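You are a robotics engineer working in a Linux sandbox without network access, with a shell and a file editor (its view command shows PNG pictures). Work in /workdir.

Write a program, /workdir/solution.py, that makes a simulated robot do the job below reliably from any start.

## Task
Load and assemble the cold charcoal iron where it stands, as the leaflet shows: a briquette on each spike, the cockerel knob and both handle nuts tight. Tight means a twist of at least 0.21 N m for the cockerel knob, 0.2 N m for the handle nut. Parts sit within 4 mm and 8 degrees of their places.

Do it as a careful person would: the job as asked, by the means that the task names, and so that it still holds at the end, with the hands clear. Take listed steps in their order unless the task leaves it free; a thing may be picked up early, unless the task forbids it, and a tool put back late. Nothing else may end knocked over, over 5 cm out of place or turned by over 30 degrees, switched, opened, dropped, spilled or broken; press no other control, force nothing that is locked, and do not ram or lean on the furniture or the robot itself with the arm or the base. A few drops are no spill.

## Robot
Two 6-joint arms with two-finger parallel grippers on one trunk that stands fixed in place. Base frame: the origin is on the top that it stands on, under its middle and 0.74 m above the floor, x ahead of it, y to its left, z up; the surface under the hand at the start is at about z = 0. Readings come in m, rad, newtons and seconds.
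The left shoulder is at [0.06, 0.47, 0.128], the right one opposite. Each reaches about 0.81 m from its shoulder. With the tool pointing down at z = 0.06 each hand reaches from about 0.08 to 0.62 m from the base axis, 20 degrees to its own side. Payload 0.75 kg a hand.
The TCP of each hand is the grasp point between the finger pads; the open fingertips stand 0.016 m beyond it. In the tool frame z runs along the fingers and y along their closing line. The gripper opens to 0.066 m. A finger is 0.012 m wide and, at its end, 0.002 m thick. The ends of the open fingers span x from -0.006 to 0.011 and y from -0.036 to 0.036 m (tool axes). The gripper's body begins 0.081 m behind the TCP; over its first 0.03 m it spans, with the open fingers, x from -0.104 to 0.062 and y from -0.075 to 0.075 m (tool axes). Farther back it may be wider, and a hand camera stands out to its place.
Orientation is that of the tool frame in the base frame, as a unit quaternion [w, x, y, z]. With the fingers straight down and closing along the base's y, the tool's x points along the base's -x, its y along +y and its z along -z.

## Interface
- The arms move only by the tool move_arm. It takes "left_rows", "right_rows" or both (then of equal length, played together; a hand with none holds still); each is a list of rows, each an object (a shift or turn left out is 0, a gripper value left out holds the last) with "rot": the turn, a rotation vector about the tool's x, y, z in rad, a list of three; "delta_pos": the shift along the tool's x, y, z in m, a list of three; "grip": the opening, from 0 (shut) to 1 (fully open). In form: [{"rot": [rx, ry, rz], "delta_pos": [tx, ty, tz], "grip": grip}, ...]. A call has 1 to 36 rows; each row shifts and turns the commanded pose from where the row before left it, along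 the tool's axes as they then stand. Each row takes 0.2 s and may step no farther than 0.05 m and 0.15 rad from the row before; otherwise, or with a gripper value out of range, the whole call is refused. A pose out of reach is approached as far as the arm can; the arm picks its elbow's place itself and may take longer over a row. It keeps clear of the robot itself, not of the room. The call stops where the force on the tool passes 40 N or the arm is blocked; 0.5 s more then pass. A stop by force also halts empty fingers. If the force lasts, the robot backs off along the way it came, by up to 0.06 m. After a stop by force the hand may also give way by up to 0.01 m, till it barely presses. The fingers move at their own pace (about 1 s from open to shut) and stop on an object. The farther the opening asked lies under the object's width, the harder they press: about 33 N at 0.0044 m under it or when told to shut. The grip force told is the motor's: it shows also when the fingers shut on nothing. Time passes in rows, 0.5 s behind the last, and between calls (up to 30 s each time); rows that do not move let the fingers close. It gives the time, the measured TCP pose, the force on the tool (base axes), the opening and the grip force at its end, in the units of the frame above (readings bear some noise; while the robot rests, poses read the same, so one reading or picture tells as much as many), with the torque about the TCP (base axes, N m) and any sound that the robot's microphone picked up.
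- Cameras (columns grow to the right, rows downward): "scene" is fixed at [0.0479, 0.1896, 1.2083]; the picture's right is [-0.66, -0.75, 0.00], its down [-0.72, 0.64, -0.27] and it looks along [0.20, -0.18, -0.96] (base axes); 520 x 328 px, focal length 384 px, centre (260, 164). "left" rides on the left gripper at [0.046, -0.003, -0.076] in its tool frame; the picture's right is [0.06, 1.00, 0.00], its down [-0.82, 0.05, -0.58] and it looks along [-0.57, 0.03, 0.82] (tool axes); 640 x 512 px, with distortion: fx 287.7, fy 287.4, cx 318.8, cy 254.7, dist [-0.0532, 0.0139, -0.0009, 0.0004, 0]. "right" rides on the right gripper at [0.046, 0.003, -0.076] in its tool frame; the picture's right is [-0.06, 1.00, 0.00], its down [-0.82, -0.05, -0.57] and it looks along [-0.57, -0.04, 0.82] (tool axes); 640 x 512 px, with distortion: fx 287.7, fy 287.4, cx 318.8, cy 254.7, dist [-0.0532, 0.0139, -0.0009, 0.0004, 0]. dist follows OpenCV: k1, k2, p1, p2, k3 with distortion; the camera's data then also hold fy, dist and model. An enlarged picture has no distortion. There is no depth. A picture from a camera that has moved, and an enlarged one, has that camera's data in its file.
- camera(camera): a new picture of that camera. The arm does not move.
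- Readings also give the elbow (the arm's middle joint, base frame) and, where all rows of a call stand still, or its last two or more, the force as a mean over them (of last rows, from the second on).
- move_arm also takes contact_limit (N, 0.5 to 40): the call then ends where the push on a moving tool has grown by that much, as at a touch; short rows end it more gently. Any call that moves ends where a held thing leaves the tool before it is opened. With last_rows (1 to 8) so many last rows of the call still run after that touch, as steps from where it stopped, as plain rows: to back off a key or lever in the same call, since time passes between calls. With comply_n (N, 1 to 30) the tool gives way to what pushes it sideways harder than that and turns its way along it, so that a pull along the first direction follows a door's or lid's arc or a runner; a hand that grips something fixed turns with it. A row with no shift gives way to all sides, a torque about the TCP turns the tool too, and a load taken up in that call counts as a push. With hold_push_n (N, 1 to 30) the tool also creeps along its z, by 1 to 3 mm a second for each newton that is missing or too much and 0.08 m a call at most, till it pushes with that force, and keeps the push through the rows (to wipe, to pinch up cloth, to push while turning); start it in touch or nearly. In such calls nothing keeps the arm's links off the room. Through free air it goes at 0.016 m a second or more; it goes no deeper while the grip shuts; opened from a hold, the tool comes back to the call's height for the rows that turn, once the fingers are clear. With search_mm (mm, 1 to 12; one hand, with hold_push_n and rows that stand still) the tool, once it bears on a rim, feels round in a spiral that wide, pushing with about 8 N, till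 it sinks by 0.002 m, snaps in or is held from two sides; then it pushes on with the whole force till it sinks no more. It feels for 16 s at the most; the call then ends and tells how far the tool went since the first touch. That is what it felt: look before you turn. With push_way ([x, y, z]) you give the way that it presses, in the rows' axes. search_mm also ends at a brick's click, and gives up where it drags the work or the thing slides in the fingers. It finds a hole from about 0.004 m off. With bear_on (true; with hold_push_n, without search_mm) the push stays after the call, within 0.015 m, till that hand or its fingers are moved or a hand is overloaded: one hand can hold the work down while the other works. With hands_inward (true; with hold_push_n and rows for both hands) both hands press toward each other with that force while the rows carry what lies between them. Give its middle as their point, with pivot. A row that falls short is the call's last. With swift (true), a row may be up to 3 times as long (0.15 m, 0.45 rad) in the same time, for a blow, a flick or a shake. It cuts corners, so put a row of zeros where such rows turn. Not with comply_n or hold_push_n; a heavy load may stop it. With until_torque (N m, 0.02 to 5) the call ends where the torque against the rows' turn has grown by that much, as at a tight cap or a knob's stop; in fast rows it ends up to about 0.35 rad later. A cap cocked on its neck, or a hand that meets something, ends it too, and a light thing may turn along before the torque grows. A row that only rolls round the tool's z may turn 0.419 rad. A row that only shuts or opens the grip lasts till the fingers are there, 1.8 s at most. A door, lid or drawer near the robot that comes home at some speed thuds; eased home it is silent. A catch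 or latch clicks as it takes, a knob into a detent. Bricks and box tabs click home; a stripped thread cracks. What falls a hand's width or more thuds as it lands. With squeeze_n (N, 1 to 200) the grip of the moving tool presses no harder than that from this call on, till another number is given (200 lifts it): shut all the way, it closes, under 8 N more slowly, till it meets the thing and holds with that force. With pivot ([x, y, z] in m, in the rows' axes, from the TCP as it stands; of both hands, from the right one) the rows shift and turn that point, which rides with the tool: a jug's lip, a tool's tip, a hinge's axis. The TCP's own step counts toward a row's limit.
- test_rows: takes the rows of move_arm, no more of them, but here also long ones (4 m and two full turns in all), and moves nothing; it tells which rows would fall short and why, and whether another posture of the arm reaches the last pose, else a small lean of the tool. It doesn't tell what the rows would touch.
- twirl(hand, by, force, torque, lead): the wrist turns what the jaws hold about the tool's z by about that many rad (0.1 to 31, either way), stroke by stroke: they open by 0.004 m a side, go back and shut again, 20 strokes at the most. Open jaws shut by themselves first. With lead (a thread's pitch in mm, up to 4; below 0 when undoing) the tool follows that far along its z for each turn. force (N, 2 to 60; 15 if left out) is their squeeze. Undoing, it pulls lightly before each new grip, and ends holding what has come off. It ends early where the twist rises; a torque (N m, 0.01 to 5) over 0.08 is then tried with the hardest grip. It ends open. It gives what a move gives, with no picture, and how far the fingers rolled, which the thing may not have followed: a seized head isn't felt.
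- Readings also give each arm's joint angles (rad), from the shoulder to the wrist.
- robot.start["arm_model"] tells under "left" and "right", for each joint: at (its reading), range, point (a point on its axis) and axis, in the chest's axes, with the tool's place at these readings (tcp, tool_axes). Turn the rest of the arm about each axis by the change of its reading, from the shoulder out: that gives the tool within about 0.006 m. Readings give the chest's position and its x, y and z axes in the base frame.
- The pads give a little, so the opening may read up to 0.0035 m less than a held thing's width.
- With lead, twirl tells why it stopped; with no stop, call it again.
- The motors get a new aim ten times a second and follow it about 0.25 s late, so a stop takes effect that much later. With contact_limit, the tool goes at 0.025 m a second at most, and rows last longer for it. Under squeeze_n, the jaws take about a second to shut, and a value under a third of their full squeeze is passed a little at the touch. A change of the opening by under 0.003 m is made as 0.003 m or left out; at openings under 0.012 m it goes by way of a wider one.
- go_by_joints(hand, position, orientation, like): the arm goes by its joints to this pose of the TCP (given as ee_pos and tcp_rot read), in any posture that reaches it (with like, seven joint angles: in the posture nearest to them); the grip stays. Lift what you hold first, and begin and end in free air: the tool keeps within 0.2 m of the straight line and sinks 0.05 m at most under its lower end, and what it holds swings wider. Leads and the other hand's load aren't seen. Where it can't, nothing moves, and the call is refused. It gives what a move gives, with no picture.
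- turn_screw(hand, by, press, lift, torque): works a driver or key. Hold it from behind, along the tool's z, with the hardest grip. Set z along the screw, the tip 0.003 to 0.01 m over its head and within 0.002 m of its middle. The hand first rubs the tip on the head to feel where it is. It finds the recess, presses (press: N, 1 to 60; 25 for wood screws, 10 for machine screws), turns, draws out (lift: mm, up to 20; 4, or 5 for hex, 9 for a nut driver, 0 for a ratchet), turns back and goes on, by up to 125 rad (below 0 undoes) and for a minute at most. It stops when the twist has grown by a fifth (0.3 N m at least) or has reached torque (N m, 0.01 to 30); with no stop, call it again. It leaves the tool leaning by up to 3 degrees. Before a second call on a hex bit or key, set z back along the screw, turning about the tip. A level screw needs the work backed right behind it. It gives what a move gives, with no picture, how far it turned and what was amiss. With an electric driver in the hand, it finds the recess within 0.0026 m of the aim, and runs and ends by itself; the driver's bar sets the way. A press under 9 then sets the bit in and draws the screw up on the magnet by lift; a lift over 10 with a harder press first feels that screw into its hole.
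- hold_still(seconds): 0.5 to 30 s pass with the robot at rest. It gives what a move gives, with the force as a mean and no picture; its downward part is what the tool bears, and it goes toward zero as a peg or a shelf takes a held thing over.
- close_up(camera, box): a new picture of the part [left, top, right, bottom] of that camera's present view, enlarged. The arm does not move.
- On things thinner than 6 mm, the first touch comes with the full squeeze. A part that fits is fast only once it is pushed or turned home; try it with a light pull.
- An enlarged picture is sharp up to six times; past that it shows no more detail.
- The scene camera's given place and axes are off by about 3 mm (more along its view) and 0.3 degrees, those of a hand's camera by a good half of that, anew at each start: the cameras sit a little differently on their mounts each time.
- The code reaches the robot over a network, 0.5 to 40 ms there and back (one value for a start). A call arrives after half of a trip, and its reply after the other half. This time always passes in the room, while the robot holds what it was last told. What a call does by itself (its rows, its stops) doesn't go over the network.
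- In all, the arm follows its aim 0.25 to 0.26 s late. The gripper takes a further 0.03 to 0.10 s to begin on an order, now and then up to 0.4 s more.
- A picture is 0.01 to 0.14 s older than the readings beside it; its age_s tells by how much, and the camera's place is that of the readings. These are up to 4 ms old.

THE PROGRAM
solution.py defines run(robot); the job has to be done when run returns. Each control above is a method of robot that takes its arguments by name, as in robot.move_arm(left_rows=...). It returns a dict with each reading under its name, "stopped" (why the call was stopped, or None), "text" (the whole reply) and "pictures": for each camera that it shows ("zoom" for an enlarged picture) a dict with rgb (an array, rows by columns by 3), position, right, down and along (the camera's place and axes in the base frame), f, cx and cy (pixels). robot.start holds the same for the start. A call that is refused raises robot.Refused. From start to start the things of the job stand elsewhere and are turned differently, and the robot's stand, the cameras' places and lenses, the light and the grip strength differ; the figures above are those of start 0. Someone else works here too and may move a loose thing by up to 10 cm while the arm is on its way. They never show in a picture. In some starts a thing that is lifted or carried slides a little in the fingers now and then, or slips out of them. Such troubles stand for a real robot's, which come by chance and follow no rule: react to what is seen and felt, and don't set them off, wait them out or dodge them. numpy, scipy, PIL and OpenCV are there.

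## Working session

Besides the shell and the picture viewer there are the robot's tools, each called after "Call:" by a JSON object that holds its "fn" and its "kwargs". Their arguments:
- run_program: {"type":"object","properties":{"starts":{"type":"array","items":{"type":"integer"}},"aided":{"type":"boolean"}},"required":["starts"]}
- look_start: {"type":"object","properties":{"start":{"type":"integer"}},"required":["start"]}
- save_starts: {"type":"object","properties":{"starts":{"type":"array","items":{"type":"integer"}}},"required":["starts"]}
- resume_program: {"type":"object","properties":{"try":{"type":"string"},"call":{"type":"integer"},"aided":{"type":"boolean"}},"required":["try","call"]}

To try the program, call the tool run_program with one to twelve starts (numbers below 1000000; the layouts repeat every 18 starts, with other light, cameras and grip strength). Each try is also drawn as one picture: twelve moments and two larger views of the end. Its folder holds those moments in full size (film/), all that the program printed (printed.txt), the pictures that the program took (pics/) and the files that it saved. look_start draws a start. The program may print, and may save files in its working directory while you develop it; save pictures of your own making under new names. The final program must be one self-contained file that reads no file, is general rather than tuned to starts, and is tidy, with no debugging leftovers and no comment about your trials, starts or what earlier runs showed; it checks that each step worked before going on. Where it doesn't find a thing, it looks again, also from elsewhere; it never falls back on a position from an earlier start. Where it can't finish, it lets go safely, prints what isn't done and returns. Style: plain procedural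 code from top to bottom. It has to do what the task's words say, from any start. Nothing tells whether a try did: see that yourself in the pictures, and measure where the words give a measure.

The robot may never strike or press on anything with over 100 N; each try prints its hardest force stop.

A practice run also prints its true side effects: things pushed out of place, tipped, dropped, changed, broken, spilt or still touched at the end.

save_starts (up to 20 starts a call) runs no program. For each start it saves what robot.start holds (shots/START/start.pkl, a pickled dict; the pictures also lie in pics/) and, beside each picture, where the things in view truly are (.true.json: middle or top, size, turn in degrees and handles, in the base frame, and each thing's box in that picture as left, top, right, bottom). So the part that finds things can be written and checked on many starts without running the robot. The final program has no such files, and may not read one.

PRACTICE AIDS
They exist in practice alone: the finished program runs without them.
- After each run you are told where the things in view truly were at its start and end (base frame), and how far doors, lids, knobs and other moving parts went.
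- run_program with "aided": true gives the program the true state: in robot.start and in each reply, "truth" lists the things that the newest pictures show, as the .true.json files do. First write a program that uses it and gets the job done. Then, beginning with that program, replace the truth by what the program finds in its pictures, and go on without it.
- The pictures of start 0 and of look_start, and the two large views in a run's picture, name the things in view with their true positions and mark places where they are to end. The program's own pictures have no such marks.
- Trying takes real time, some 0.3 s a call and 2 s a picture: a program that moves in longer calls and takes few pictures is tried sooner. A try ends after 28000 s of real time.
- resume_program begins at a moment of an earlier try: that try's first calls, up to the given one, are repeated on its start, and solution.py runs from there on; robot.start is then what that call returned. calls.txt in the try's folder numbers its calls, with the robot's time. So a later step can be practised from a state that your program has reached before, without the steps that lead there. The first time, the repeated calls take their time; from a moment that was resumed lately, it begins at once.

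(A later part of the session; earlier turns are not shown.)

```bash
cd /workdir && cat src/10_base.py src/20_shapes.py src/30_arm.py
```

```text
"""Load and assemble the charcoal iron: grate, briquettes, lid, knob, posts, handle, nuts."""
import math
from types import SimpleNamespace as Record

import cv2
import numpy as np
from scipy import linalg, ndimage
from scipy.spatial import ConvexHull
from scipy.spatial.transform import Rotation

MM = 0.001
DEG = np.pi / 180
EX, EY, EZ = np.eye(3)
ORIGIN = np.eye(4)
HANDS = ("right", "left")
S = Record()  # all that the program knows during one run


class Trouble(Exception):
    """A step did not go as planned."""


# ---------------------------------------------------------------- poses

def turn(vector):
    """The rotation matrix of a rotation vector."""
    return cv2.Rodrigues(np.array(vector, float))[0]


def turn_of(matrix):
    """The rotation vector of a rotation matrix."""
    return Rotation.from_matrix(matrix[:3, :3]).as_rotvec()


def pose(place=(0, 0, 0), rotation=np.eye(3)):
    result = ORIGIN.copy()
    result[:3, :3], result[:3, 3] = rotation, place
    return result


def spin(axis, angle):
    return pose(rotation=turn(axis * angle))


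def inverse(frame):
    return pose(-frame[:3, :3].T @ frame[:3, 3], frame[:3, :3].T)


def carry(frame, points):
    return points @ frame[:3, :3].T + frame[:3, 3]


def nudged(frame, change):
    """The pose shifted by change[:3] and turned about its own origin by change[3:]."""
    return pose(frame[:3, 3] + change[:3], turn(change[3:]) @ frame[:3, :3])


def change_to(start, end):
    return np.r_[end[:3, 3] - start[:3, 3], turn_of(end[:3, :3] @ start[:3, :3].T)]


def shifted(frame, shift):
    return pose(frame[:3, 3] + shift, frame[:3, :3])


def norm(vectors):
    return np.sqrt(np.square(vectors).sum(-1))


def unit(vectors):
    return vectors / (norm(vectors)[..., None] + 1e-12)


def angle_between(one, other):
    return np.arccos(np.clip(unit(one) @ unit(other), -1, 1))


def spread(shift, rotation):
    """The covariance of a pose from its deviations in mm and degrees."""
    return np.diag(np.r_[np.ones(3) * shift * MM, np.ones(3) * rotation * DEG] ** 2)


def tool_pose(place, yaw=0.0, pitch=0.0, roll=0.0):
    """Fingers down; a pitch above 0 swings them towards the hand camera's side."""
    return pose(place, turn(EZ * yaw) @ np.diag([-1.0, 1, -1]) @ turn(EY * pitch) @ turn(EX * roll))




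# ---------------------------------------------------------------- shapes (their measures are in mm)

SMOOTH, SHARP, DARK_INSIDE = range(3)  # kinds of edges


def prism(outline, low, high):
    return np.array([(x, y, z) for x, y in outline for z in (low, high)], float)


def block(xs, ys, zs):
    return prism([(x, y) for x in xs for y in ys], *zs)


def circle(radius, centre=(0, 0), corners=24):
    angles = 2 * np.pi * (np.arange(corners) + 0.5) / corners
    return np.c_[np.cos(angles), np.sin(angles)] * radius * 2 / (1 + np.cos(np.pi / corners)) + centre


def turned(profile, centre=(0, 0), corners=24):
    """A convex turned piece from its (radius, height) pairs."""
    return np.vstack([np.c_[circle(radius, centre, corners), np.full(corners, z)] for radius, z in profile])


def edge_samples(start, end, normal, other_normal, kind, spacing):
    """Rows of: point, direction, the normals of both faces, length, kind."""
    count = max(1, round(norm(end - start) / spacing))
    points = start + np.outer((np.arange(count) + 0.5) / count, end - start)
    rest = np.r_[unit(end - start), normal, other_normal, norm(end - start) / count * MM, kind]
    return np.c_[points * MM, np.tile(rest, (count, 1))]


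def hull_edges(points, spacing):
    hull, rows = ConvexHull(points), []
    normals = hull.equations[:, :3]
    for face, corners in enumerate(hull.simplices):
        for corner, other in enumerate(hull.neighbors[face]):
            flatness = normals[face] @ normals[other]
            if other > face and flatness < 1 - 1e-7:
                start, end = points[np.delete(corners, corner)]
                rows.append(edge_samples(start, end, normals[face], normals[other], SHARP if flatness < 0.77 else SMOOTH, spacing))
    return np.vstack(rows)


def rim(outline, height, facing=1, kind=DARK_INSIDE):
    """The edge of an opening in a level face; the outline runs anticlockwise."""
    points = np.c_[outline, np.full(len(outline), height)][::facing]
    return np.vstack([edge_samples(start, end, EZ * facing, EZ * facing, kind, 2.5)
                      for start, end in zip(points, np.roll(points, -1, axis=0))])


def convex(points):
    """A convex piece as the planes of its faces, more planes that bound its sharp corners, and a ball around it."""
    planes = ConvexHull(points).equations
    planes = planes[np.unique(planes[:, :3].round(4), axis=0, return_index=True)[1]]
    ways = np.vstack([np.c_[unit(circle(1, corners=12)), np.zeros(12)], EZ, -EZ])
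    bounds = np.vstack([planes] + [np.c_[ways, -(points @ ways.T).max(0)]] * (len(planes) < 16))
    middle = (points.min(0) + points.max(0)) / 2
    return Record(planes=planes * [1, 1, 1, MM], bounds=bounds * [1, 1, 1, MM], middle=middle * MM,
                  radius=norm(points - middle).max() * MM, corners=points * MM)


def depth_outside(piece, points):
    return (points @ piece.bounds[:, :3].T + piece.bounds[:, 3]).max(-1)


def make_shape(name, colour, solids, rims=(), pieces=None, spacing=1.5):
    """The solids and rims give the edges; the pieces (by default the solids) hide and block things."""
    hulls, edges = [convex(points) for points in solids], list(rims)
    for points, hull in zip(solids, hulls):
        samples = hull_edges(points, spacing)
        for other in hulls:
            samples = samples if other is hull else samples[depth_outside(other, samples[:, :3]) > 0.05 * MM]
        edges.append(samples)
    corners, edges = np.vstack(solids) * MM, np.vstack(edges)
    skin = np.vstack([corners, edges[:, :3]])
    return Record(name=name, colour=colour, pieces=[convex(points) for points in pieces] if pieces else hulls,
                  corners=corners, radius=norm(corners).max(), edges=edges,
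                  middle=(corners.max(0) + corners.min(0)) / 2, half_size=np.ptp(corners, axis=0) / 2,
                  skin=skin[np.unique((skin / (2 * spacing * MM)).round(), axis=0, return_index=True)[1]])


def sole(heel, half_width, nose, nose_half_width):
    """An outline like the iron's. In all of its parts x runs from the lid's knob towards the tip."""
    along = np.linspace(0, 1, 11)
    side = np.c_[np.r_[heel, 25 + (nose - 25) * along],
                 np.r_[half_width, half_width - (half_width - nose_half_width) * along ** 2]]
    return np.vstack([side * [1, -1], side[::-1]])


def pin(centre, radius, low, high, chamfer=1.3):
    return turned([(radius, low), (radius, high - chamfer), (radius - 0.9 * chamfer, high)], centre, 16)


OUTLINE = sole(-95, 54, 132, 3)
RIM_HEIGHT, FLOOR_HEIGHT, GRATE_TOP, LID_TOP, BOARD_HEIGHT = 66, 12, 9, 3, 8
PINS, STUD, RODS = [(-87, -30), (-87, 30)], (108, 0), [(-58, 0), (58, 0)]
SPIKES, GRATE_KNOB = [(x, y) for x in (-53.5, -11.5, 30.5) for y in (-23, 23)], (9.5, 0)


def body_shape():
    cavity = sole(-79, 48.9, 95, 27)
    pins = [pin(centre, 3.5, RIM_HEIGHT, 77) for centre in PINS] + [pin(STUD, 2.95, RIM_HEIGHT, 81)]
    walls = [prism([OUTLINE[k - 1], OUTLINE[k], cavity[k - 1], cavity[k]], 0, RIM_HEIGHT) for k in range(len(cavity))]
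    shape = make_shape("body", "brass", [prism(OUTLINE, 0, RIM_HEIGHT)] + pins, [rim(cavity, RIM_HEIGHT)],
                       walls + pins + [prism(OUTLINE, 0, FLOOR_HEIGHT)], 3)
    shape.edges = shape.edges[shape.edges[:, 2] > 4 * MM]
    return shape


def grate_shape():
    plate = prism(sole(-77.5, 47.1, 81.5, 32.5), 6, GRATE_TOP)
    spikes = [pin(centre, 3, GRATE_TOP, 28, 2) for centre in SPIKES]
    knob = [turned([(4, GRATE_TOP), (4, 33)], GRATE_KNOB), turned([(4, 33), (7, 34), (7, 48.6), (5.7, 50)], GRATE_KNOB)]
    holes = [(x, y) for x in (-68.5, -32.5, 9.5) for y in (-34, -12, 12, 34)] + [(51.5, -12), (51.5, 12)]
    return make_shape("grate", "black", [plate, turned([(2, 0), (2, 6)], corners=4)] + spikes + knob,
                      [rim(circle(4.4, centre, 12), GRATE_TOP, kind=SHARP) for centre in holes], spacing=2.5)


def lid_shape():
    rods = [pin(centre, 4, LID_TOP, 95) for centre in RODS]
    holes = [circle(4.5, centre) for centre in PINS] + [circle(4.1, STUD)]
    return make_shape("lid", "brass", [prism(OUTLINE, 0, LID_TOP), turned([(10, 9), (10, 21), (8, 23)])] + rods,
                      [rim(hole, LID_TOP, kind=SHARP) for hole in holes], spacing=3)


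def briquette_shape():
    corners = [(14.2 * np.sin(k * 60 * DEG), 14.2 * np.cos(k * 60 * DEG)) for k in range(6)]
    return make_shape("briquette", "black", [prism(corners, -21, 21)], [rim(circle(4.5), 21 * up, up) for up in (1, -1)])


def post_shape():
    flanges = [turned([(11, 27.5 * up), (11, 24 * up), (10.6, 23.1 * up), (7.5, 20.5 * up)]) for up in (1, -1)]
    shaft = [turned([(7.5, -20.5), (7.5, 20.5)]), turned([(7.5, -7.4), (8.4, -4.4), (8.4, 4.4), (7.5, 7.4)])]
    return make_shape("post", "brass", flanges + shaft, [rim(circle(5.5), 27.5 * up, up, SHARP) for up in (1, -1)])


def handle_shape():
    ends = [block((44 * way, 72 * way), (-13, 13), (-10, 10)) for way in (1, -1)]
    grip = turned([(11.6, -44), (13.5, -25), (13.9, 0), (13.5, 25), (11.6, 44)])[:, ::-1] * [1, 1, 0.72]
    return make_shape("handle", "wood", ends + [grip],
                      [rim(circle(5, centre), 10 * up, up) for centre in RODS for up in (1, -1)], spacing=2)


def nut_shape():
    return make_shape("nut", "brass", [turned([(12.9, -2.4), (12.9, 7.2), (12.2, 8)]), turned([(9, -8), (9, -2.4)])],
                      [rim(circle(4.5), 8 * up, up) for up in (1, -1)])


def knob_shape():
    base = turned([(12.2, -8), (12.9, -7), (12.9, 7.8), (11.4, 9.4)])
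    outlines = [[(-3.6, 9.4), (3.7, 9.4), (2.6, 13.5), (-2.4, 13.5)],
                [(-2.4, 13.5), (2.6, 13.5), (9.2, 17.9), (10.7, 23.8), (-3.5, 23.8), (-12.6, 21.7), (-8.8, 16.2)],
                [(-12.6, 21.7), (-3.5, 23.8), (-6, 30.8), (-11, 33.9), (-13.8, 30)],
                [(3.3, 23.8), (10.7, 23.8), (11.2, 30), (11, 35.7), (6.8, 35.7)], [(11.2, 29.8), (14.1, 30.7), (11.1, 33)]]
    cockerel = [prism(outline, -2.6, 2.6)[:, [0, 2, 1]] for outline in outlines]
    return make_shape("knob", "brass", [base] + cockerel, [rim(circle(4.3), -8, -1, SHARP)])


def finger_shape():
    blade = np.vstack([block((-5.5, 7.5), (0, 2), (16, 16)), block((-31, 24), (3, 22), (-50, -50))])
    return make_shape("finger", None, [blade, block((-31, 28), (3, 30), (-81, -50))])


def palm_shape():
    camera = prism([(63, -64), (29, -88), (42, -107), (76, -83)], -22, 22)[:, [0, 2, 1]]
    return make_shape("palm", None, [block((-32, 40), (-75, 75), (-111, -81)), block((-104, -32), (-28, 28), (-140, -81)),
                                     block((-35, 35), (-45, 45), (-235, -111)), camera], spacing=4)


def board_shape():
    pegs = [pin(centre, 3.5, 0, 14) for centre in ((5, 95), (65, 95))]
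    return make_shape("board", None, [block((-380, 380), (-150, 150), (-BOARD_HEIGHT, 0))] + pegs, spacing=5)


def leaflet_shape():
    return make_shape("leaflet", None, [prism([(0, 0), (193, 0), (96, 265)], -210, 210)[:, [2, 0, 1]]], spacing=5)


def trunk_shape():
    mast = [turned([(55, 0), (55, 700)], corners=12)]
    seats = [turned(profile, (50, y), 12) for y in (-470, 470) for profile in ([(110, 0), (110, 30)], [(75, 0), (75, 170)])]
    return make_shape("trunk", None, mast + seats, spacing=8)


BODY, GRATE, LID, BRIQUETTE = body_shape(), grate_shape(), lid_shape(), briquette_shape()
POST, HANDLE, NUT, KNOB = post_shape(), handle_shape(), nut_shape(), knob_shape()
FINGER, PALM, BOARD, LEAFLET, TRUNK = finger_shape(), palm_shape(), board_shape(), leaflet_shape(), trunk_shape()


def thing(shape, frame):
    return Record(shape=shape, frame=frame)


def fingers(tool, width):
    return [thing(FINGER, tool @ np.diag([1.0, way, 1, 1]) @ pose(EY * width / 2)) for way in (1, -1)]


def gap(movers, others, enough=40 * MM):
    """The least distance between two lists of things (a little under the true one, at most enough)."""
    places = np.array([other.frame[:3, 3] for other in others]).reshape(-1, 3)
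    radii = np.array([other.shape.radius for other in others])
    for mover in movers:
        for index in np.flatnonzero(norm(places - mover.frame[:3, 3]) < mover.shape.radius + radii + enough):
            for one, two in ((mover, others[index]), (others[index], mover)):
                points = carry(inverse(two.frame) @ one.frame, one.shape.skin)
                points = points[(np.abs(points - two.shape.middle) < two.shape.half_size + max(enough, 0)).all(1)]
                for piece in two.shape.pieces if len(points) else ():
                    enough = min(enough, depth_outside(piece, points).min())
        enough = min(enough, lowest(mover))
    return enough


def lowest(item):
    return (item.shape.corners @ item.frame[2, :3]).min() + item.frame[2, 3]
# ---------------------------------------------------------------- the arms

SIDE = {"right": 1, "left": -1}
UPPER_ARM, UPPER_ARM_LEAN, FOREARM, WRIST_TO_TCP = 0.30585, 0.19595, 0.3, 0.2
JOINT_LOW = np.array([-1.5, -1.6, 0.42, -2.6, 0.3, -2.95])
JOINT_HIGH = np.array([1.9, 1.17, 2.9, 2.6, 2.14, 2.95])
FULL_OPENING = 0.066


def shoulder(hand):
    return np.array([0.06, -0.47 * SIDE[hand], 0.128])


def forward(hand, joints):
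    """The tool's pose at these joint angles, for an arm without errors."""
    side = SIDE[hand]
    heading, lean, pitch = turn(EZ * side * joints[0]), joints[1] + UPPER_ARM_LEAN, joints[1] + joints[2]
    wrist = heading @ [UPPER_ARM * np.sin(lean) + FOREARM * np.sin(pitch), 0,
                       UPPER_ARM * np.cos(lean) + FOREARM * np.cos(pitch)]
    axes = heading @ turn(EY * pitch) @ turn(EZ * side * joints[3]) @ turn(EY * joints[4]) @ turn(EZ * side * joints[5])
    return pose(shoulder(hand) + wrist + WRIST_TO_TCP * axes[:, 2], axes)


def backward(hand, tool):
    """The joint angles for a tool pose (elbow up), for an arm without errors."""
    side = SIDE[hand]
    wrist = tool[:3, 3] - WRIST_TO_TCP * tool[:3, 2] - shoulder(hand)
    heading, reach = math.atan2(wrist[1], wrist[0]), math.hypot(*wrist)
    bend = math.acos(min((reach ** 2 - UPPER_ARM ** 2 - FOREARM ** 2) / (2 * UPPER_ARM * FOREARM), 1))
    lean = math.acos(wrist[2] / reach) - math.atan2(FOREARM * math.sin(bend), UPPER_ARM + FOREARM * math.cos(bend))
    rest = (turn(EZ * heading) @ turn(EY * (lean + bend))).T @ tool[:3, :3]
    return np.array([side * heading, lean - UPPER_ARM_LEAN, bend + UPPER_ARM_LEAN,
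                     side * math.atan2(rest[1, 2], rest[0, 2]), math.atan2(math.hypot(*rest[:2, 2]), rest[2, 2]),
                     side * math.atan2(rest[2, 1], -rest[2, 0])])


def true_tool(hand, joints, errors=None):
    """Where the tool truly is at these joint readings. The errors are joint offsets, then those
    of the arm's seat, then those of the camera's mount."""
    errors = S.arm[hand].errors if errors is None else errors
    return nudged(pose(shoulder(hand)), errors[6:12]) @ pose(-shoulder(hand)) @ forward(hand, joints + errors[:6])


def joints_for(hand, tool):
    """The joint readings at which the tool truly has this pose."""
    errors = S.arm[hand].errors
    back = turn(-errors[9:12])
    return backward(hand, pose(shoulder(hand) - back @ (shoulder(hand) + errors[6:9]), back) @ tool) - errors[:6]


def in_range(joints):
    return bool(np.all(joints > JOINT_LOW) and np.all(joints < JOINT_HIGH))


def tool_now(hand):
    return true_tool(hand, S.arm[hand].joints)


def slack(joints):
    """How far the aim of each joint lies from where it rests: the middle (sag) and the half
    width (friction) of that band."""
    elbow_load = 3.67 * np.sin(joints[1] + joints[2]) + 0.7 * np.sin(joints[1] + joints[2] + joints[4])
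    load = 5.8 * np.sin(joints[1] + UPPER_ARM_LEAN) + elbow_load
    return (np.array([0, -4.8 * (load - 3.1), -2.5 * elbow_load, 0, 0, 0]) * MM,
            np.array([2.1, 3.5 + 1.5 * abs(load), 6.3, 2.3, 2.8, 2.3]) * MM)


def read_pose(reply, hand):
    return pose(reply[hand + "_ee_pos"], Rotation.from_quat(np.roll(reply[hand + "_tcp_rot"], -1)).as_matrix())


def read_joints(reply, hand):
    """The joint angles, refined by the finer reading of the tool's place."""
    joints = np.delete(reply[hand + "_joint angles"], 2)
    place = forward(hand, joints)[:3, 3]
    slopes = np.array([forward(hand, joints + 1e-5 * axis)[:3, 3] - place for axis in np.eye(6)]) / 1e-5
    return joints + slopes @ np.linalg.solve(slopes.T @ slopes + 0.02 * np.eye(3), reply[hand + "_ee_pos"] - place)


def take_reading(hand, reply, aim=None, touching=False):
    """Note a reply. Without an aim the robot has chosen its own, near where the tool is."""
    arm = S.arm[hand]
    arm.joints, arm.width = read_joints(reply, hand), reply[hand + "_width"]
    sag, friction = slack(arm.joints)
    if aim is None:
        arm.lead, arm.push = np.zeros(6), np.zeros(6)
    else:
        arm.lead = aim - arm.joints - sag if touching else np.clip(aim - arm.joints - sag, -friction, friction)
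    return reply


def follow(hand, path, touching=False, grip=None, rest=0, relaxed=False, **options):
    """Drive through a list of joint readings, one row each. The aim of a joint is led by its friction
    while it is to move, so that the joint itself keeps to the path. Relaxed, the other joints cease to press."""
    arm = S.arm[hand]
    joints, lead, rows = arm.joints, arm.push if relaxed else arm.lead, []
    last = forward(hand, joints + slack(joints)[0] + arm.lead)
    for target in path:
        sag, friction = slack(target)
        moving = np.abs(target - joints) > 1e-9
        lead = np.clip(lead + np.where(moving, 4 * (target - joints), -arm.push), -friction, friction)
        joints, aim, arm.push = target, target + sag + lead, lead * moving
        step = inverse(last) @ forward(hand, aim)
        pieces = int(max(norm(step[:3, 3]) / 0.049, norm(turn_of(step)) / 0.149)) + 1
        rows += [{"delta_pos": (turn(-turn_of(step) * piece / pieces) @ step[:3, 3] / pieces).tolist(),
                  "rot": (turn_of(step) / pieces).tolist()} for piece in range(pieces)]
        last = forward(hand, aim)
    if grip is not None:
        rows[0]["grip"] = float(np.clip(grip / FULL_OPENING, 0, 1))
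    rows += [{}] * rest
    for first in range(0, len(rows), 36):
        reply = S.robot.move_arm(**{hand + "_rows": rows[first:first + 36]}, **options)
        if reply["stopped"]:
            return take_reading(hand, reply)
    return take_reading(hand, reply, aim, touching)


def line(hand, start, end, step):
    """The joint readings along a straight line between two true poses, without the first."""
    change = change_to(start, end)
    count = int(max(norm(change[:3]) / step, norm(change[3:]) / (3 * step))) + 1
    return [joints_for(hand, nudged(start, change * (index + 1) / count)) for index in range(count)]


def sweep(hand, start, end):
    """The joint readings of an even joint move, without the first."""
    change = np.abs(end - start)
    count = int(max(change @ [0.55, 0.55, 0.4, 0.2, 0.2, 0] / 0.05, change[5] / 0.135, change[3:5].max() / 0.1)) + 1
    return [start + (end - start) * (index + 1) / count for index in range(count)]


def move_straight(hand, target, step=0.012, **options):
    return follow(hand, line(hand, tool_now(hand), target, step), **options)


def swung(hand, joints, point, height):
    """The joint readings with a point of the tool brought to a height by the shoulder alone."""
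    for _ in range(3):
        place = carry(true_tool(hand, joints), point)
        joints = joints + np.eye(6)[1] * (place[2] - height) / norm((place - shoulder(hand))[:2])
    return joints


def settle(hand, target, point=(0, 0, 0), lever=0.0, tolerance=0.4 * MM, rise=1.5 * MM, tries=8, above=0.0):
    """Bring a point of the tool, and all within a lever's length of it, to where the target pose has it, or so
    far above that the shoulder alone will lower it there. Each joint that moves ends a little off, so the last
    millimetres sideways are left to as few of the light joints as possible. Gives the miss that is left."""
    arm, point, lever = S.arm[hand], np.array(point, float), max(lever, 15 * MM)
    wanted = carry(target, point)
    for attempt in range(tries + 1):
        joints = swung(hand, arm.joints, point, wanted[2]) if above else arm.joints
        tool = true_tool(hand, joints)
        miss, twist = wanted - carry(tool, point), change_to(tool, target)[3:]
        miss[2] = wanted[2] + above - carry(tool_now(hand), point)[2]
        if abs(miss[2]) > rise or norm(miss[:2]) > 3.5 * MM or norm(twist[:2]) > 1.5 * DEG:
            goal = swung(hand, joints_for(hand, target), point, wanted[2] + above)
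        else:
            light = np.eye(6)[[0 if norm(miss[:2]) > 2 * MM or joints[4] < 0.7 else 3, 4, 5]]
            moved = [true_tool(hand, joints + 1e-4 * axis) for axis in light]
            effect = np.array([np.r_[(carry(one, point) - carry(tool, point))[:2], lever * change_to(tool, one)[5]]
                               for one in moved]) / 1e-4
            change = np.linalg.lstsq(effect.T, np.r_[miss[:2], lever * twist[2]], rcond=0.02)[0]
            goal = arm.joints + change * (np.abs(change) * norm(effect) > tolerance) @ light
        if attempt == tries or np.array_equal(goal, arm.joints):
            return miss
        follow(hand, [goal])


def bend(hand):
    """Bend an outstretched arm by its joints, as a move of the tool from there may take the elbow the wrong way."""
    joints = S.arm[hand].joints
    if joints[2] < JOINT_LOW[2] - 0.03:
        joints = joints + np.array([0, -0.5, 1, 0, -0.5, 0]) * (0.65 - joints[2])
        tool = forward(hand, joints)
        take_reading(hand, S.robot.go_by_joints(hand=hand, position=tool[:3, 3].tolist(), like=np.insert(joints, 2, 0).tolist(),
                                                orientation=np.roll(Rotation.from_matrix(tool[:3, :3]).as_quat(), 1).tolist()))


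def set_grip(hand, width, **options):
    arm = S.arm[hand]
    aim = arm.joints + slack(arm.joints)[0] + arm.lead
    reply = S.robot.move_arm(**{hand + "_rows": [{"grip": float(np.clip(width / FULL_OPENING, 0, 1))}]}, **options)
    return take_reading(hand, reply, aim, touching=True)
```

```bash
cd /workdir && cat src/40_vision.py src/42_search.py src/45_calib.py src/50_moves.py
```

```text
# ---------------------------------------------------------------- pictures

HUES = np.array([[0, 1, 0], [3, -3, 0], [0, 2, -2]], np.float32)  # brightness and two hues from log colours


def camera_pose(data):
    axes = np.array([data["right"], data["down"], data["along"]]).T
    return pose(data["position"], Rotation.from_matrix(axes).as_matrix())


def make_picture(hand, data):
    arm = S.arm[hand]
    return Record(hand=hand, image=data["rgb"], f=data["f"], centre=np.array([data["cx"], data["cy"]]), width=arm.width,
                  joints=backward(hand, camera_pose(data) @ inverse(arm.mount)))


def look(hand, points=None, margin=8 * MM):
    """A picture of the hand's camera, enlarged around these points as far as it shows them."""
    lens = S.arm[hand].lens
    size = np.array(lens["rgb"].shape[1::-1], float)
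    middle, share = size / 2, 1.0
    if points is not None:
        local = carry(inverse(camera_on(hand, tool_now(hand))), np.atleast_2d(points))
        rays = np.clip(local[:, :2] / np.maximum(local[:, 2:], 0.01), -1.3, 1.3)
        spots = [lens["cx"], lens["cy"]] + lens["f"] * rays * (1 + 0.7 * lens["dist"][0] * norm(rays)[:, None] ** 2)
        border = lens["f"] * margin / max(local[:, 2].mean(), 0.05)
        low, high = np.clip(spots.min(0) - border, 0, size), np.clip(spots.max(0) + border, 0, size)
        share = np.clip(((high - low) / size).max(), 1 / 6, 1)
        middle = np.clip((low + high) / 2, share * size / 2, size - share * size / 2)
    box = np.r_[middle - share * size / 2, middle + share * size / 2].round().astype(int).tolist()
    return make_picture(hand, S.robot.close_up(camera=hand, box=box)["pictures"]["zoom"])


def camera_on(hand, tool, errors=None):
    errors = S.arm[hand].errors if errors is None else errors
    return tool @ nudged(S.arm[hand].mount, errors[12:])


def camera_of(picture, errors=None):
    return camera_on(picture.hand, true_tool(picture.hand, picture.joints, errors), errors)


def pixels(picture, camera, points):
    local = carry(inverse(camera), points)
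    return picture.centre - 0.5 + picture.f * local[..., :2] / np.maximum(local[..., 2:], 0.01)


def in_picture(picture, spots, border=2):
    return np.all((spots > border) & (spots < np.array(picture.image.shape[1::-1]) - 1 - border), axis=-1)


def ray_to_level(picture, camera, spot, height):
    ray = camera[:3, :3] @ np.r_[(np.asarray(spot) + 0.5 - picture.centre) / picture.f, 1]
    return camera[:3, 3] + ray * (height - camera[2, 3]) / min(ray[2], -0.05)


def hidden(points, eye, things, margin):
    """Which points these things, grown by the margin, hide from the eye."""
    result = np.zeros(len(points), bool)
    for other in things:
        back = inverse(other.frame)
        local, origin = carry(back, points), carry(back, eye)
        rays = unit(local - origin)
        for piece in other.shape.pieces:
            towards = piece.middle - origin
            near = ~result & (towards @ towards - (rays @ towards) ** 2 < (piece.radius + 2 * abs(margin)) ** 2)
            if near.any():
                here = local[near] @ piece.planes[:, :3].T + piece.planes[:, 3] - margin
                drop = here - (piece.planes[:, :3] @ origin + piece.planes[:, 3] - margin) + 1e-12
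                share = here / drop
                result[near] = np.where(drop > 0, share, 0).max(1).clip(0) < np.where(drop < 0, share, 1).min(1).clip(None, 1)
    return result


def shown_edges(shape, frame, eye):
    """The edge samples that face the eye: their points, the ways across them (outwards, on an
    outline), their lengths and kinds, and whether they lie on an outline."""
    edges = shape.edges
    sight = unit(carry(inverse(frame), eye) - edges[:, :3])
    one, other = (edges[:, 6:9] * sight).sum(1), (edges[:, 9:12] * sight).sum(1)
    outer = one * other < 0
    shown = outer | (edges[:, 13] != SMOOTH) & (np.minimum(one, other) > 0.1)
    edges, outer = edges[shown], outer[shown]
    across = np.cross(edges[:, 3:6], sight[shown])
    across[outer & ((across * (edges[:, 6:9] + edges[:, 9:12])).sum(1) < 0)] *= -1
    return carry(frame, edges[:, :3]), unit(across) @ frame[:3, :3].T, edges[:, 12] * norm(across), edges[:, 13], outer


def visible_edges(shape, frame, picture, camera, others):
    """Those of them that this picture shows."""
    points, across, lengths, kinds, _ = shown_edges(shape, frame, camera[:3, 3])
    keep = in_picture(picture, pixels(picture, camera, points))
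    for things, margin in ((own_fingers(picture, camera), 1.2), ([thing(shape, frame)], -0.15), (others, 0.3)):
        keep[keep] = ~hidden(points[keep], camera[:3, 3], things, margin * MM)
    return points[keep], across[keep], lengths[keep], kinds[keep]


def measure_edges(picture, camera, points, across, kinds, reach):
    """Scan the picture across each edge sample. Gives the offsets (m) and strengths of its steps."""
    pixel = np.median(carry(inverse(camera), points)[:, 2]) / picture.f
    step = max(reach / 10, 0.4 * pixel)
    offsets = np.arange(-12, 13) * step
    spots = pixels(picture, camera, points[:, None] + offsets[:, None] * across[:, None]).astype(np.float32)
    blur = max(0.8, 0.7 * step / pixel, 0.1 * MM / pixel)
    scan = cv2.remap(cv2.GaussianBlur(picture.image.astype(np.float32), (0, 0), blur), spots[..., 0], spots[..., 1],
                     cv2.INTER_LINEAR, borderMode=cv2.BORDER_REPLICATE)
    rise = (scan[:, 2:] - scan[:, :-2]) / (scan.mean(1, keepdims=True) + 10) @ HUES.T
    slope = norm(rise) * 1.5 * blur * pixel / step * ((kinds != DARK_INSIDE)[:, None] | (rise[..., 0] > 0))
    before, here, after = slope[:, :-2], slope[:, 1:-1], slope[:, 2:]
    bend = np.minimum(before - 2 * here + after, -1e-9)
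    strength = (here > before) * (here >= after) * here ** 2 / (here ** 2 + 0.15 ** 2)
    return offsets[2:-2] + step * np.clip(0.5 * (before - after) / bend, -0.5, 0.5), strength, pixel


def fit(shape, frame, views, doubt, others=(), reach=3 * MM):
    """Move a shape until its edges lie on those in the views, each a (picture, camera pose) pair.
    doubt is the covariance of the given pose. The result holds the pose, what the pictures alone
    tell about it (weight and pull, the normal equations), and the share of its edges that were found."""
    start, stiffness = frame, np.linalg.inv(doubt)
    result = Record(shape=shape, frame=frame, weight=np.zeros((6, 6)), pull=np.zeros(6), support=0.0, length=0.0)
    for reach in (reach, reach, 0.6 * reach, max(0.3 * reach, 0.8 * MM), 0.8 * MM):
        scans = []
        for picture, camera in views:
            points, across, lengths, kinds = visible_edges(shape, frame, picture, camera, others)
            if len(points) >= 5:
                offsets, strength, pixel = measure_edges(picture, camera, points, across, kinds, reach)
                scans.append((points, across, lengths, offsets, strength, np.full(len(points), pixel)))
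        if not scans:
            return result
        points, across, lengths, offsets, strength, pixel = map(np.concatenate, zip(*scans))
        slopes = np.c_[across, np.cross(points - frame[:3, 3], across)]
        worth = lengths / (8 * MM + 0.15 * shape.radius) / ((0.1 * MM) ** 2 + (0.25 * pixel) ** 2 + (0.1 * reach) ** 2)
        change, drift = np.zeros(6), change_to(start, frame)
        for narrowing in (0.6, 0.45, 0.35, 0.3):
            width = np.maximum(narrowing * reach, 0.8 * pixel)[:, None]
            match = strength * np.exp(-0.5 * ((offsets - (slopes @ change)[:, None]) / width) ** 2)
            found = match.sum(1) + 1e-9
            trust = worth * found / (found + 0.3)
            weight, pull = (slopes.T * trust) @ slopes, (slopes.T * trust) @ ((match * offsets).sum(1) / found)
            change = np.linalg.solve(weight + stiffness, pull - stiffness @ drift)
        frame = nudged(frame, change)
        result = Record(shape=shape, frame=frame, weight=weight, pull=pull - weight @ change,
                        support=np.minimum(2 * found, 1) @ lengths / lengths.sum(), length=lengths.sum())
    return result


# ---------------------------------------------------------------- finding things

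def tones(image):
    """Brightness and yellowness of each pixel; shade shifts only the first."""
    red, green, blue = np.log(image.astype(np.float32) + 8).transpose(2, 0, 1)
    return np.dstack([green, green - blue - 1.35 * (red - green)])


def colour_maps(hand, image):
    """How much each pixel looks like each kind of part, against the usual tones of the table."""
    bright, yellow = (tones(cv2.GaussianBlur(image, (0, 0), 0.7)) - S.arm[hand].ground).transpose(2, 0, 1)
    brass = np.clip((yellow - 0.05) / 0.15, 0, 1)
    return {"brass": brass, "black": np.clip((-bright - 0.45) / 0.3, 0, 1) * (1 - brass),
            "wood": np.clip((-yellow - 0.08) / 0.12, 0, 1) * np.clip((-bright - 0.2) / 0.3, 0, 1)}


def edge_maps(image):
    """For each of twelve directions, how clearly an edge crosses it at or beside each pixel."""
    layers = cv2.GaussianBlur(np.log(image.astype(np.float32) + 10) @ HUES.T, (0, 0), 0.7)
    right, down = cv2.Sobel(layers, -1, 1, 0) / 4, cv2.Sobel(layers, -1, 0, 1) / 4
    power = (right ** 2 + down ** 2).sum(2)
    direction = np.arctan2(2 * (right * down).sum(2), (right ** 2 - down ** 2).sum(2))
    maps = [power / (power + 0.15 ** 2) * np.clip(np.cos(direction - k * np.pi / 6), 0, 1) ** 2 for k in range(12)]
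    return [cv2.GaussianBlur(cv2.dilate(one.astype(np.float32), np.ones((3, 3))), (0, 0), 0.7) for one in maps]


def shrunk(picture, f):
    scale = min(f / picture.f, 1)
    return Record(**{**vars(picture), "f": picture.f * scale, "centre": picture.centre * scale,
                     "image": cv2.resize(picture.image, None, fx=scale, fy=scale, interpolation=cv2.INTER_AREA)})


def cover(picture, camera, things):
    """The pixels that these things cover."""
    mask = np.zeros(picture.image.shape[:2], np.uint8)
    for item in things:
        for piece in item.shape.pieces:
            corners = carry(item.frame, piece.corners)
            if carry(inverse(camera), corners)[:, 2].max() > 0.02:
                outline = cv2.convexHull((pixels(picture, camera, corners).clip(-1e4, 1e4) * 16).astype(np.int32))
                cv2.fillConvexPoly(mask, outline, 1, shift=4)
    return mask


def own_fingers(picture, camera):
    return fingers(camera @ inverse(camera_on(picture.hand, np.eye(4))), picture.width)


def search(guesses, picture, camera, radius, others=(), detail=1 * MM):
    """Slide each guess level by up to the radius, to where edges and colours suit it best.
    Gives the guesses at those places with their scores, the best first."""
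    distance = carry(inverse(camera), guesses[0].frame[:3, 3])[2]
    small = shrunk(picture, distance / detail)
    span = int(radius * small.f / distance) + 1
    unseen = cv2.dilate(cover(small, camera, own_fingers(small, camera) + list(others)), np.ones((3, 3))) > 0
    colours = colour_maps(picture.hand, small.image)
    layers = np.array(edge_maps(small.image) + list(colours.values()))
    layers[:, unseen] = 0.4
    layers = np.pad(layers, ((0, 0), (2 * span, 2 * span), (2 * span, 2 * span)), constant_values=0.4)
    windows = np.lib.stride_tricks.sliding_window_view(layers, (2 * span + 1, 2 * span + 1), (1, 2))

    def mean_at(layer, spots):
        spots = spots.round().astype(int) + span
        inside = np.all((spots >= 0) & (spots < windows.shape[2:0:-1]), axis=1)
        chosen = windows[np.broadcast_to(layer, len(spots))[inside], spots[inside, 1], spots[inside, 0]]
        return (chosen.sum(0) + 0.4 * (~inside).sum()) / len(spots)

    results = []
    for guess in guesses:
        points, across, lengths, kinds, outer = shown_edges(guess.shape, guess.frame, camera[:3, 3])
        picks = np.searchsorted(np.cumsum(lengths), (np.arange(70) + 0.5) / 70 * lengths.sum())
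        picks = picks[~hidden(points[picks], camera[:3, 3], [guess], -0.15 * MM)]
        points, across, outer = points[picks], across[picks], outer[picks]
        spots = pixels(small, camera, points)
        beside = unit(pixels(small, camera, points + 0.1 * MM * across) - spots)
        score = mean_at((np.arctan2(beside[:, 1], beside[:, 0]) * 12 / np.pi).round().astype(int) % 12, spots)
        if guess.shape.colour:
            layer = 12 + list(colours).index(guess.shape.colour)
            inner = mean_at(layer, (spots - 2 * beside)[outer])
            score = 0.6 * score + 0.2 * inner + 0.2 * (inner - mean_at(layer, (spots + 2.5 * beside)[outer]))
        row, column = np.unravel_index(score.argmax(), score.shape)
        place = guess.frame[:3, 3]
        spot = pixels(small, camera, place) + [column - span, row - span]
        results.append(Record(shape=guess.shape, frame=pose(ray_to_level(small, camera, spot, place[2]), guess.frame[:3, :3]),
                              score=score[row, column]))
    return sorted(results, key=lambda result: -result.score)


# ---------------------------------------------------------------- calibration

ERROR_SIZES = np.r_[0.01, 0.012, 0.015, 0.04, 0.04, 0.04, [3 * MM] * 3, [0.3 * DEG] * 3, [2 * MM] * 3, [0.25 * DEG] * 3]


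def seen_from(camera, frame, shift, rotation):
    """What a doubt about the camera's pose (mm, degrees) means for a pose that it sees."""
    lever = np.eye(6)
    lever[:3, 3:] = np.cross(frame[:3, 3] - camera[:3, 3], np.eye(3))
    return lever @ spread(shift, rotation) @ lever.T


def make_landmark(shape, frame, doubt):
    """A thing at rest whose pose is worked out together with the errors of the arms."""
    S.landmarks.append(Record(shape=shape, frame=frame, first=frame, stiffness=np.linalg.inv(doubt)))
    return S.landmarks[-1]


def add_sighting(landmark, picture, camera, seen):
    blur = np.linalg.inv(np.eye(6) + seen.weight @ seen_from(camera, seen.frame, 0.15, 0.07))
    weight, pull = blur @ seen.weight, blur @ seen.pull
    S.sightings.append(Record(landmark=landmark, picture=Record(hand=picture.hand, joints=picture.joints),
                              camera=camera, frame=seen.frame, weight=weight,
                              offset=np.linalg.solve(weight + np.linalg.inv(spread(20, 10)), pull)))


def sighting_miss(sighting, errors, frame):
    moved = sighting.camera @ inverse(camera_of(sighting.picture, errors)) @ frame
    return change_to(sighting.frame, moved) - sighting.offset


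def calibrate(rounds=2):
    """Fit the errors of both arms and the poses of the landmarks to all sightings."""
    for _ in range(rounds):
        errors = np.concatenate([S.arm[hand].errors for hand in HANDS])
        weight = linalg.block_diag(np.diag(np.tile(ERROR_SIZES, 2) ** -2), *[mark.stiffness for mark in S.landmarks])
        pull = -weight @ np.concatenate([errors] + [change_to(mark.first, mark.frame) for mark in S.landmarks])
        for sighting in S.sightings:
            hand, frame = sighting.picture.hand, sighting.landmark.frame
            mark = [other is sighting.landmark for other in S.landmarks].index(True)
            columns = np.r_[18 * HANDS.index(hand) + np.arange(18), 36 + 6 * mark + np.arange(6)]
            miss = sighting_miss(sighting, S.arm[hand].errors, frame)
            if norm(miss[:3]) > 1 * MM or not hasattr(sighting, "slopes"):
                sighting.slopes = np.array([sighting_miss(sighting, S.arm[hand].errors + step[:18], nudged(frame, step[18:]))
                                            - miss for step in 1e-5 * np.eye(24)]).T / 1e-5
            doubt = sighting.slopes @ S.doubt[np.ix_(columns, columns)] @ sighting.slopes.T if columns[-1] < len(S.doubt) \
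                else spread(10, 5)
            sighting.surprise = miss @ np.linalg.solve(np.eye(6) + sighting.weight @ doubt, sighting.weight) @ miss
            trusted = sighting.slopes.T @ sighting.weight / (1 + sighting.surprise / 40)
            weight[np.ix_(columns, columns)] += trusted @ sighting.slopes
            pull[columns] -= trusted @ miss
        S.doubt = np.linalg.inv(weight)
        change = S.doubt @ pull
        for index, hand in enumerate(HANDS):
            S.arm[hand].errors = S.arm[hand].errors + change[18 * index:18 * index + 18]
        for mark, step in zip(S.landmarks, change[36:].reshape(-1, 6)):
            mark.frame = nudged(mark.frame, step)


# ---------------------------------------------------------------- moving about

def carefully(reply):
    if reply["stopped"]:
        raise Trouble(reply["stopped"])


def hand_things(tool, width, load=None):
    """The gripper at this pose, with what it holds (whose frame is given in the tool's)."""
    return fingers(tool, width) + [thing(PALM, tool)] + ([thing(load.shape, tool @ load.frame)] if load else [])


def obstacles(*left_out):
    return [item for item in S.fixtures + S.parts if item.frame is not None and not any(item is one for one in left_out)]


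def raised(hand, joints, height):
    """The joint readings with the tool brought up to a height, and drawn in as far as that needs."""
    tool = true_tool(hand, joints)
    inwards = unit((shoulder(hand) - tool[:3, 3]) * [1, 1, 0])
    for pull in np.arange(0, 0.2, 0.01):
        higher = joints_for(hand, shifted(tool, max(height - tool[2, 3], 0) * EZ + pull * inwards))
        if higher[2] > JOINT_LOW[2] + 0.2 or height <= tool[2, 3]:
            break
    return np.clip(higher, JOINT_LOW, JOINT_HIGH)


def ways(hand, start, goal):
    """Lists of stops between two joint readings, the most direct first."""
    far = norm(true_tool(hand, start)[:2, 3] - true_tool(hand, goal)[:2, 3]) > 0.08
    heights = (0, 0.06, 0.1, 0.13, 0.17, 0.21, 0.25, 0.3)[3 * far:]
    for height in heights:
        yield [start, raised(hand, start, height), raised(hand, goal, height), goal]
    middle = joints_for(hand, tool_pose((0.3, -0.2 * SIDE[hand], 0.26)))
    for height in heights[::2]:
        up, over = raised(hand, start, height), raised(hand, goal, height)
        yield [start, up, np.r_[middle[:5], up[5]], np.r_[middle[:5], over[5]], over, goal]


def travel(hand, target, width=None):
    """Go to a pose in free air, by the lowest way that stays well clear of everything."""
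    arm, goal = S.arm[hand], joints_for(hand, target)
    others = obstacles(arm.load and arm.load.part)
    if not in_range(goal):
        raise Trouble("a pose is out of reach")
    bend(hand)

    def room(joints):
        return gap(hand_things(true_tool(hand, joints), max(arm.width, width or 0), arm.load), others, 25 * MM)

    wanted = min(room(arm.joints), room(goal)) - 2 * MM
    best, best_path = min(wanted, 5 * MM) - 1e-6, None
    for stops in ways(hand, arm.joints, goal):
        path = [joints for start, end in zip(stops, stops[1:]) if norm(end - start) > 1e-6
                for joints in sweep(hand, start, end)] or [goal]
        least = wanted
        for one, other in zip([arm.joints] + path, path):
            least = min(least, room(other), room((one + other) / 2)) if least > best else least
        if least > best:
            best, best_path = least, path
        if best >= wanted:
            break
    if best_path is None:
        raise Trouble("no free way for the arm")
    carefully(follow(hand, best_path, grip=width, rest=1))


def use(hand):
    """Give the middle of the table to this hand."""
    for other in HANDS:
        if other != hand and S.busy[other]:
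            park(other)
    S.busy[hand] = True


def park(hand):
    travel(hand, tool_pose((0.3, -0.42 * SIDE[hand], 0.3)))
    S.busy[hand] = False


def viewpoint(point, yaw, pitch, roll, distance):
    """A tool pose whose camera sees the point past the fingers, from this distance."""
    tool = tool_pose((0, 0, 0), yaw, pitch, roll)
    return shifted(tool, point - carry(tool, np.array([0.046, 0, -0.076]) + distance * unit(np.array([-0.22, 0, 1]))))


def is_free(hand, tool, width=FULL_OPENING, room=25 * MM):
    return in_range(joints_for(hand, tool)) and gap(hand_things(tool, width), obstacles(), room) >= room
```

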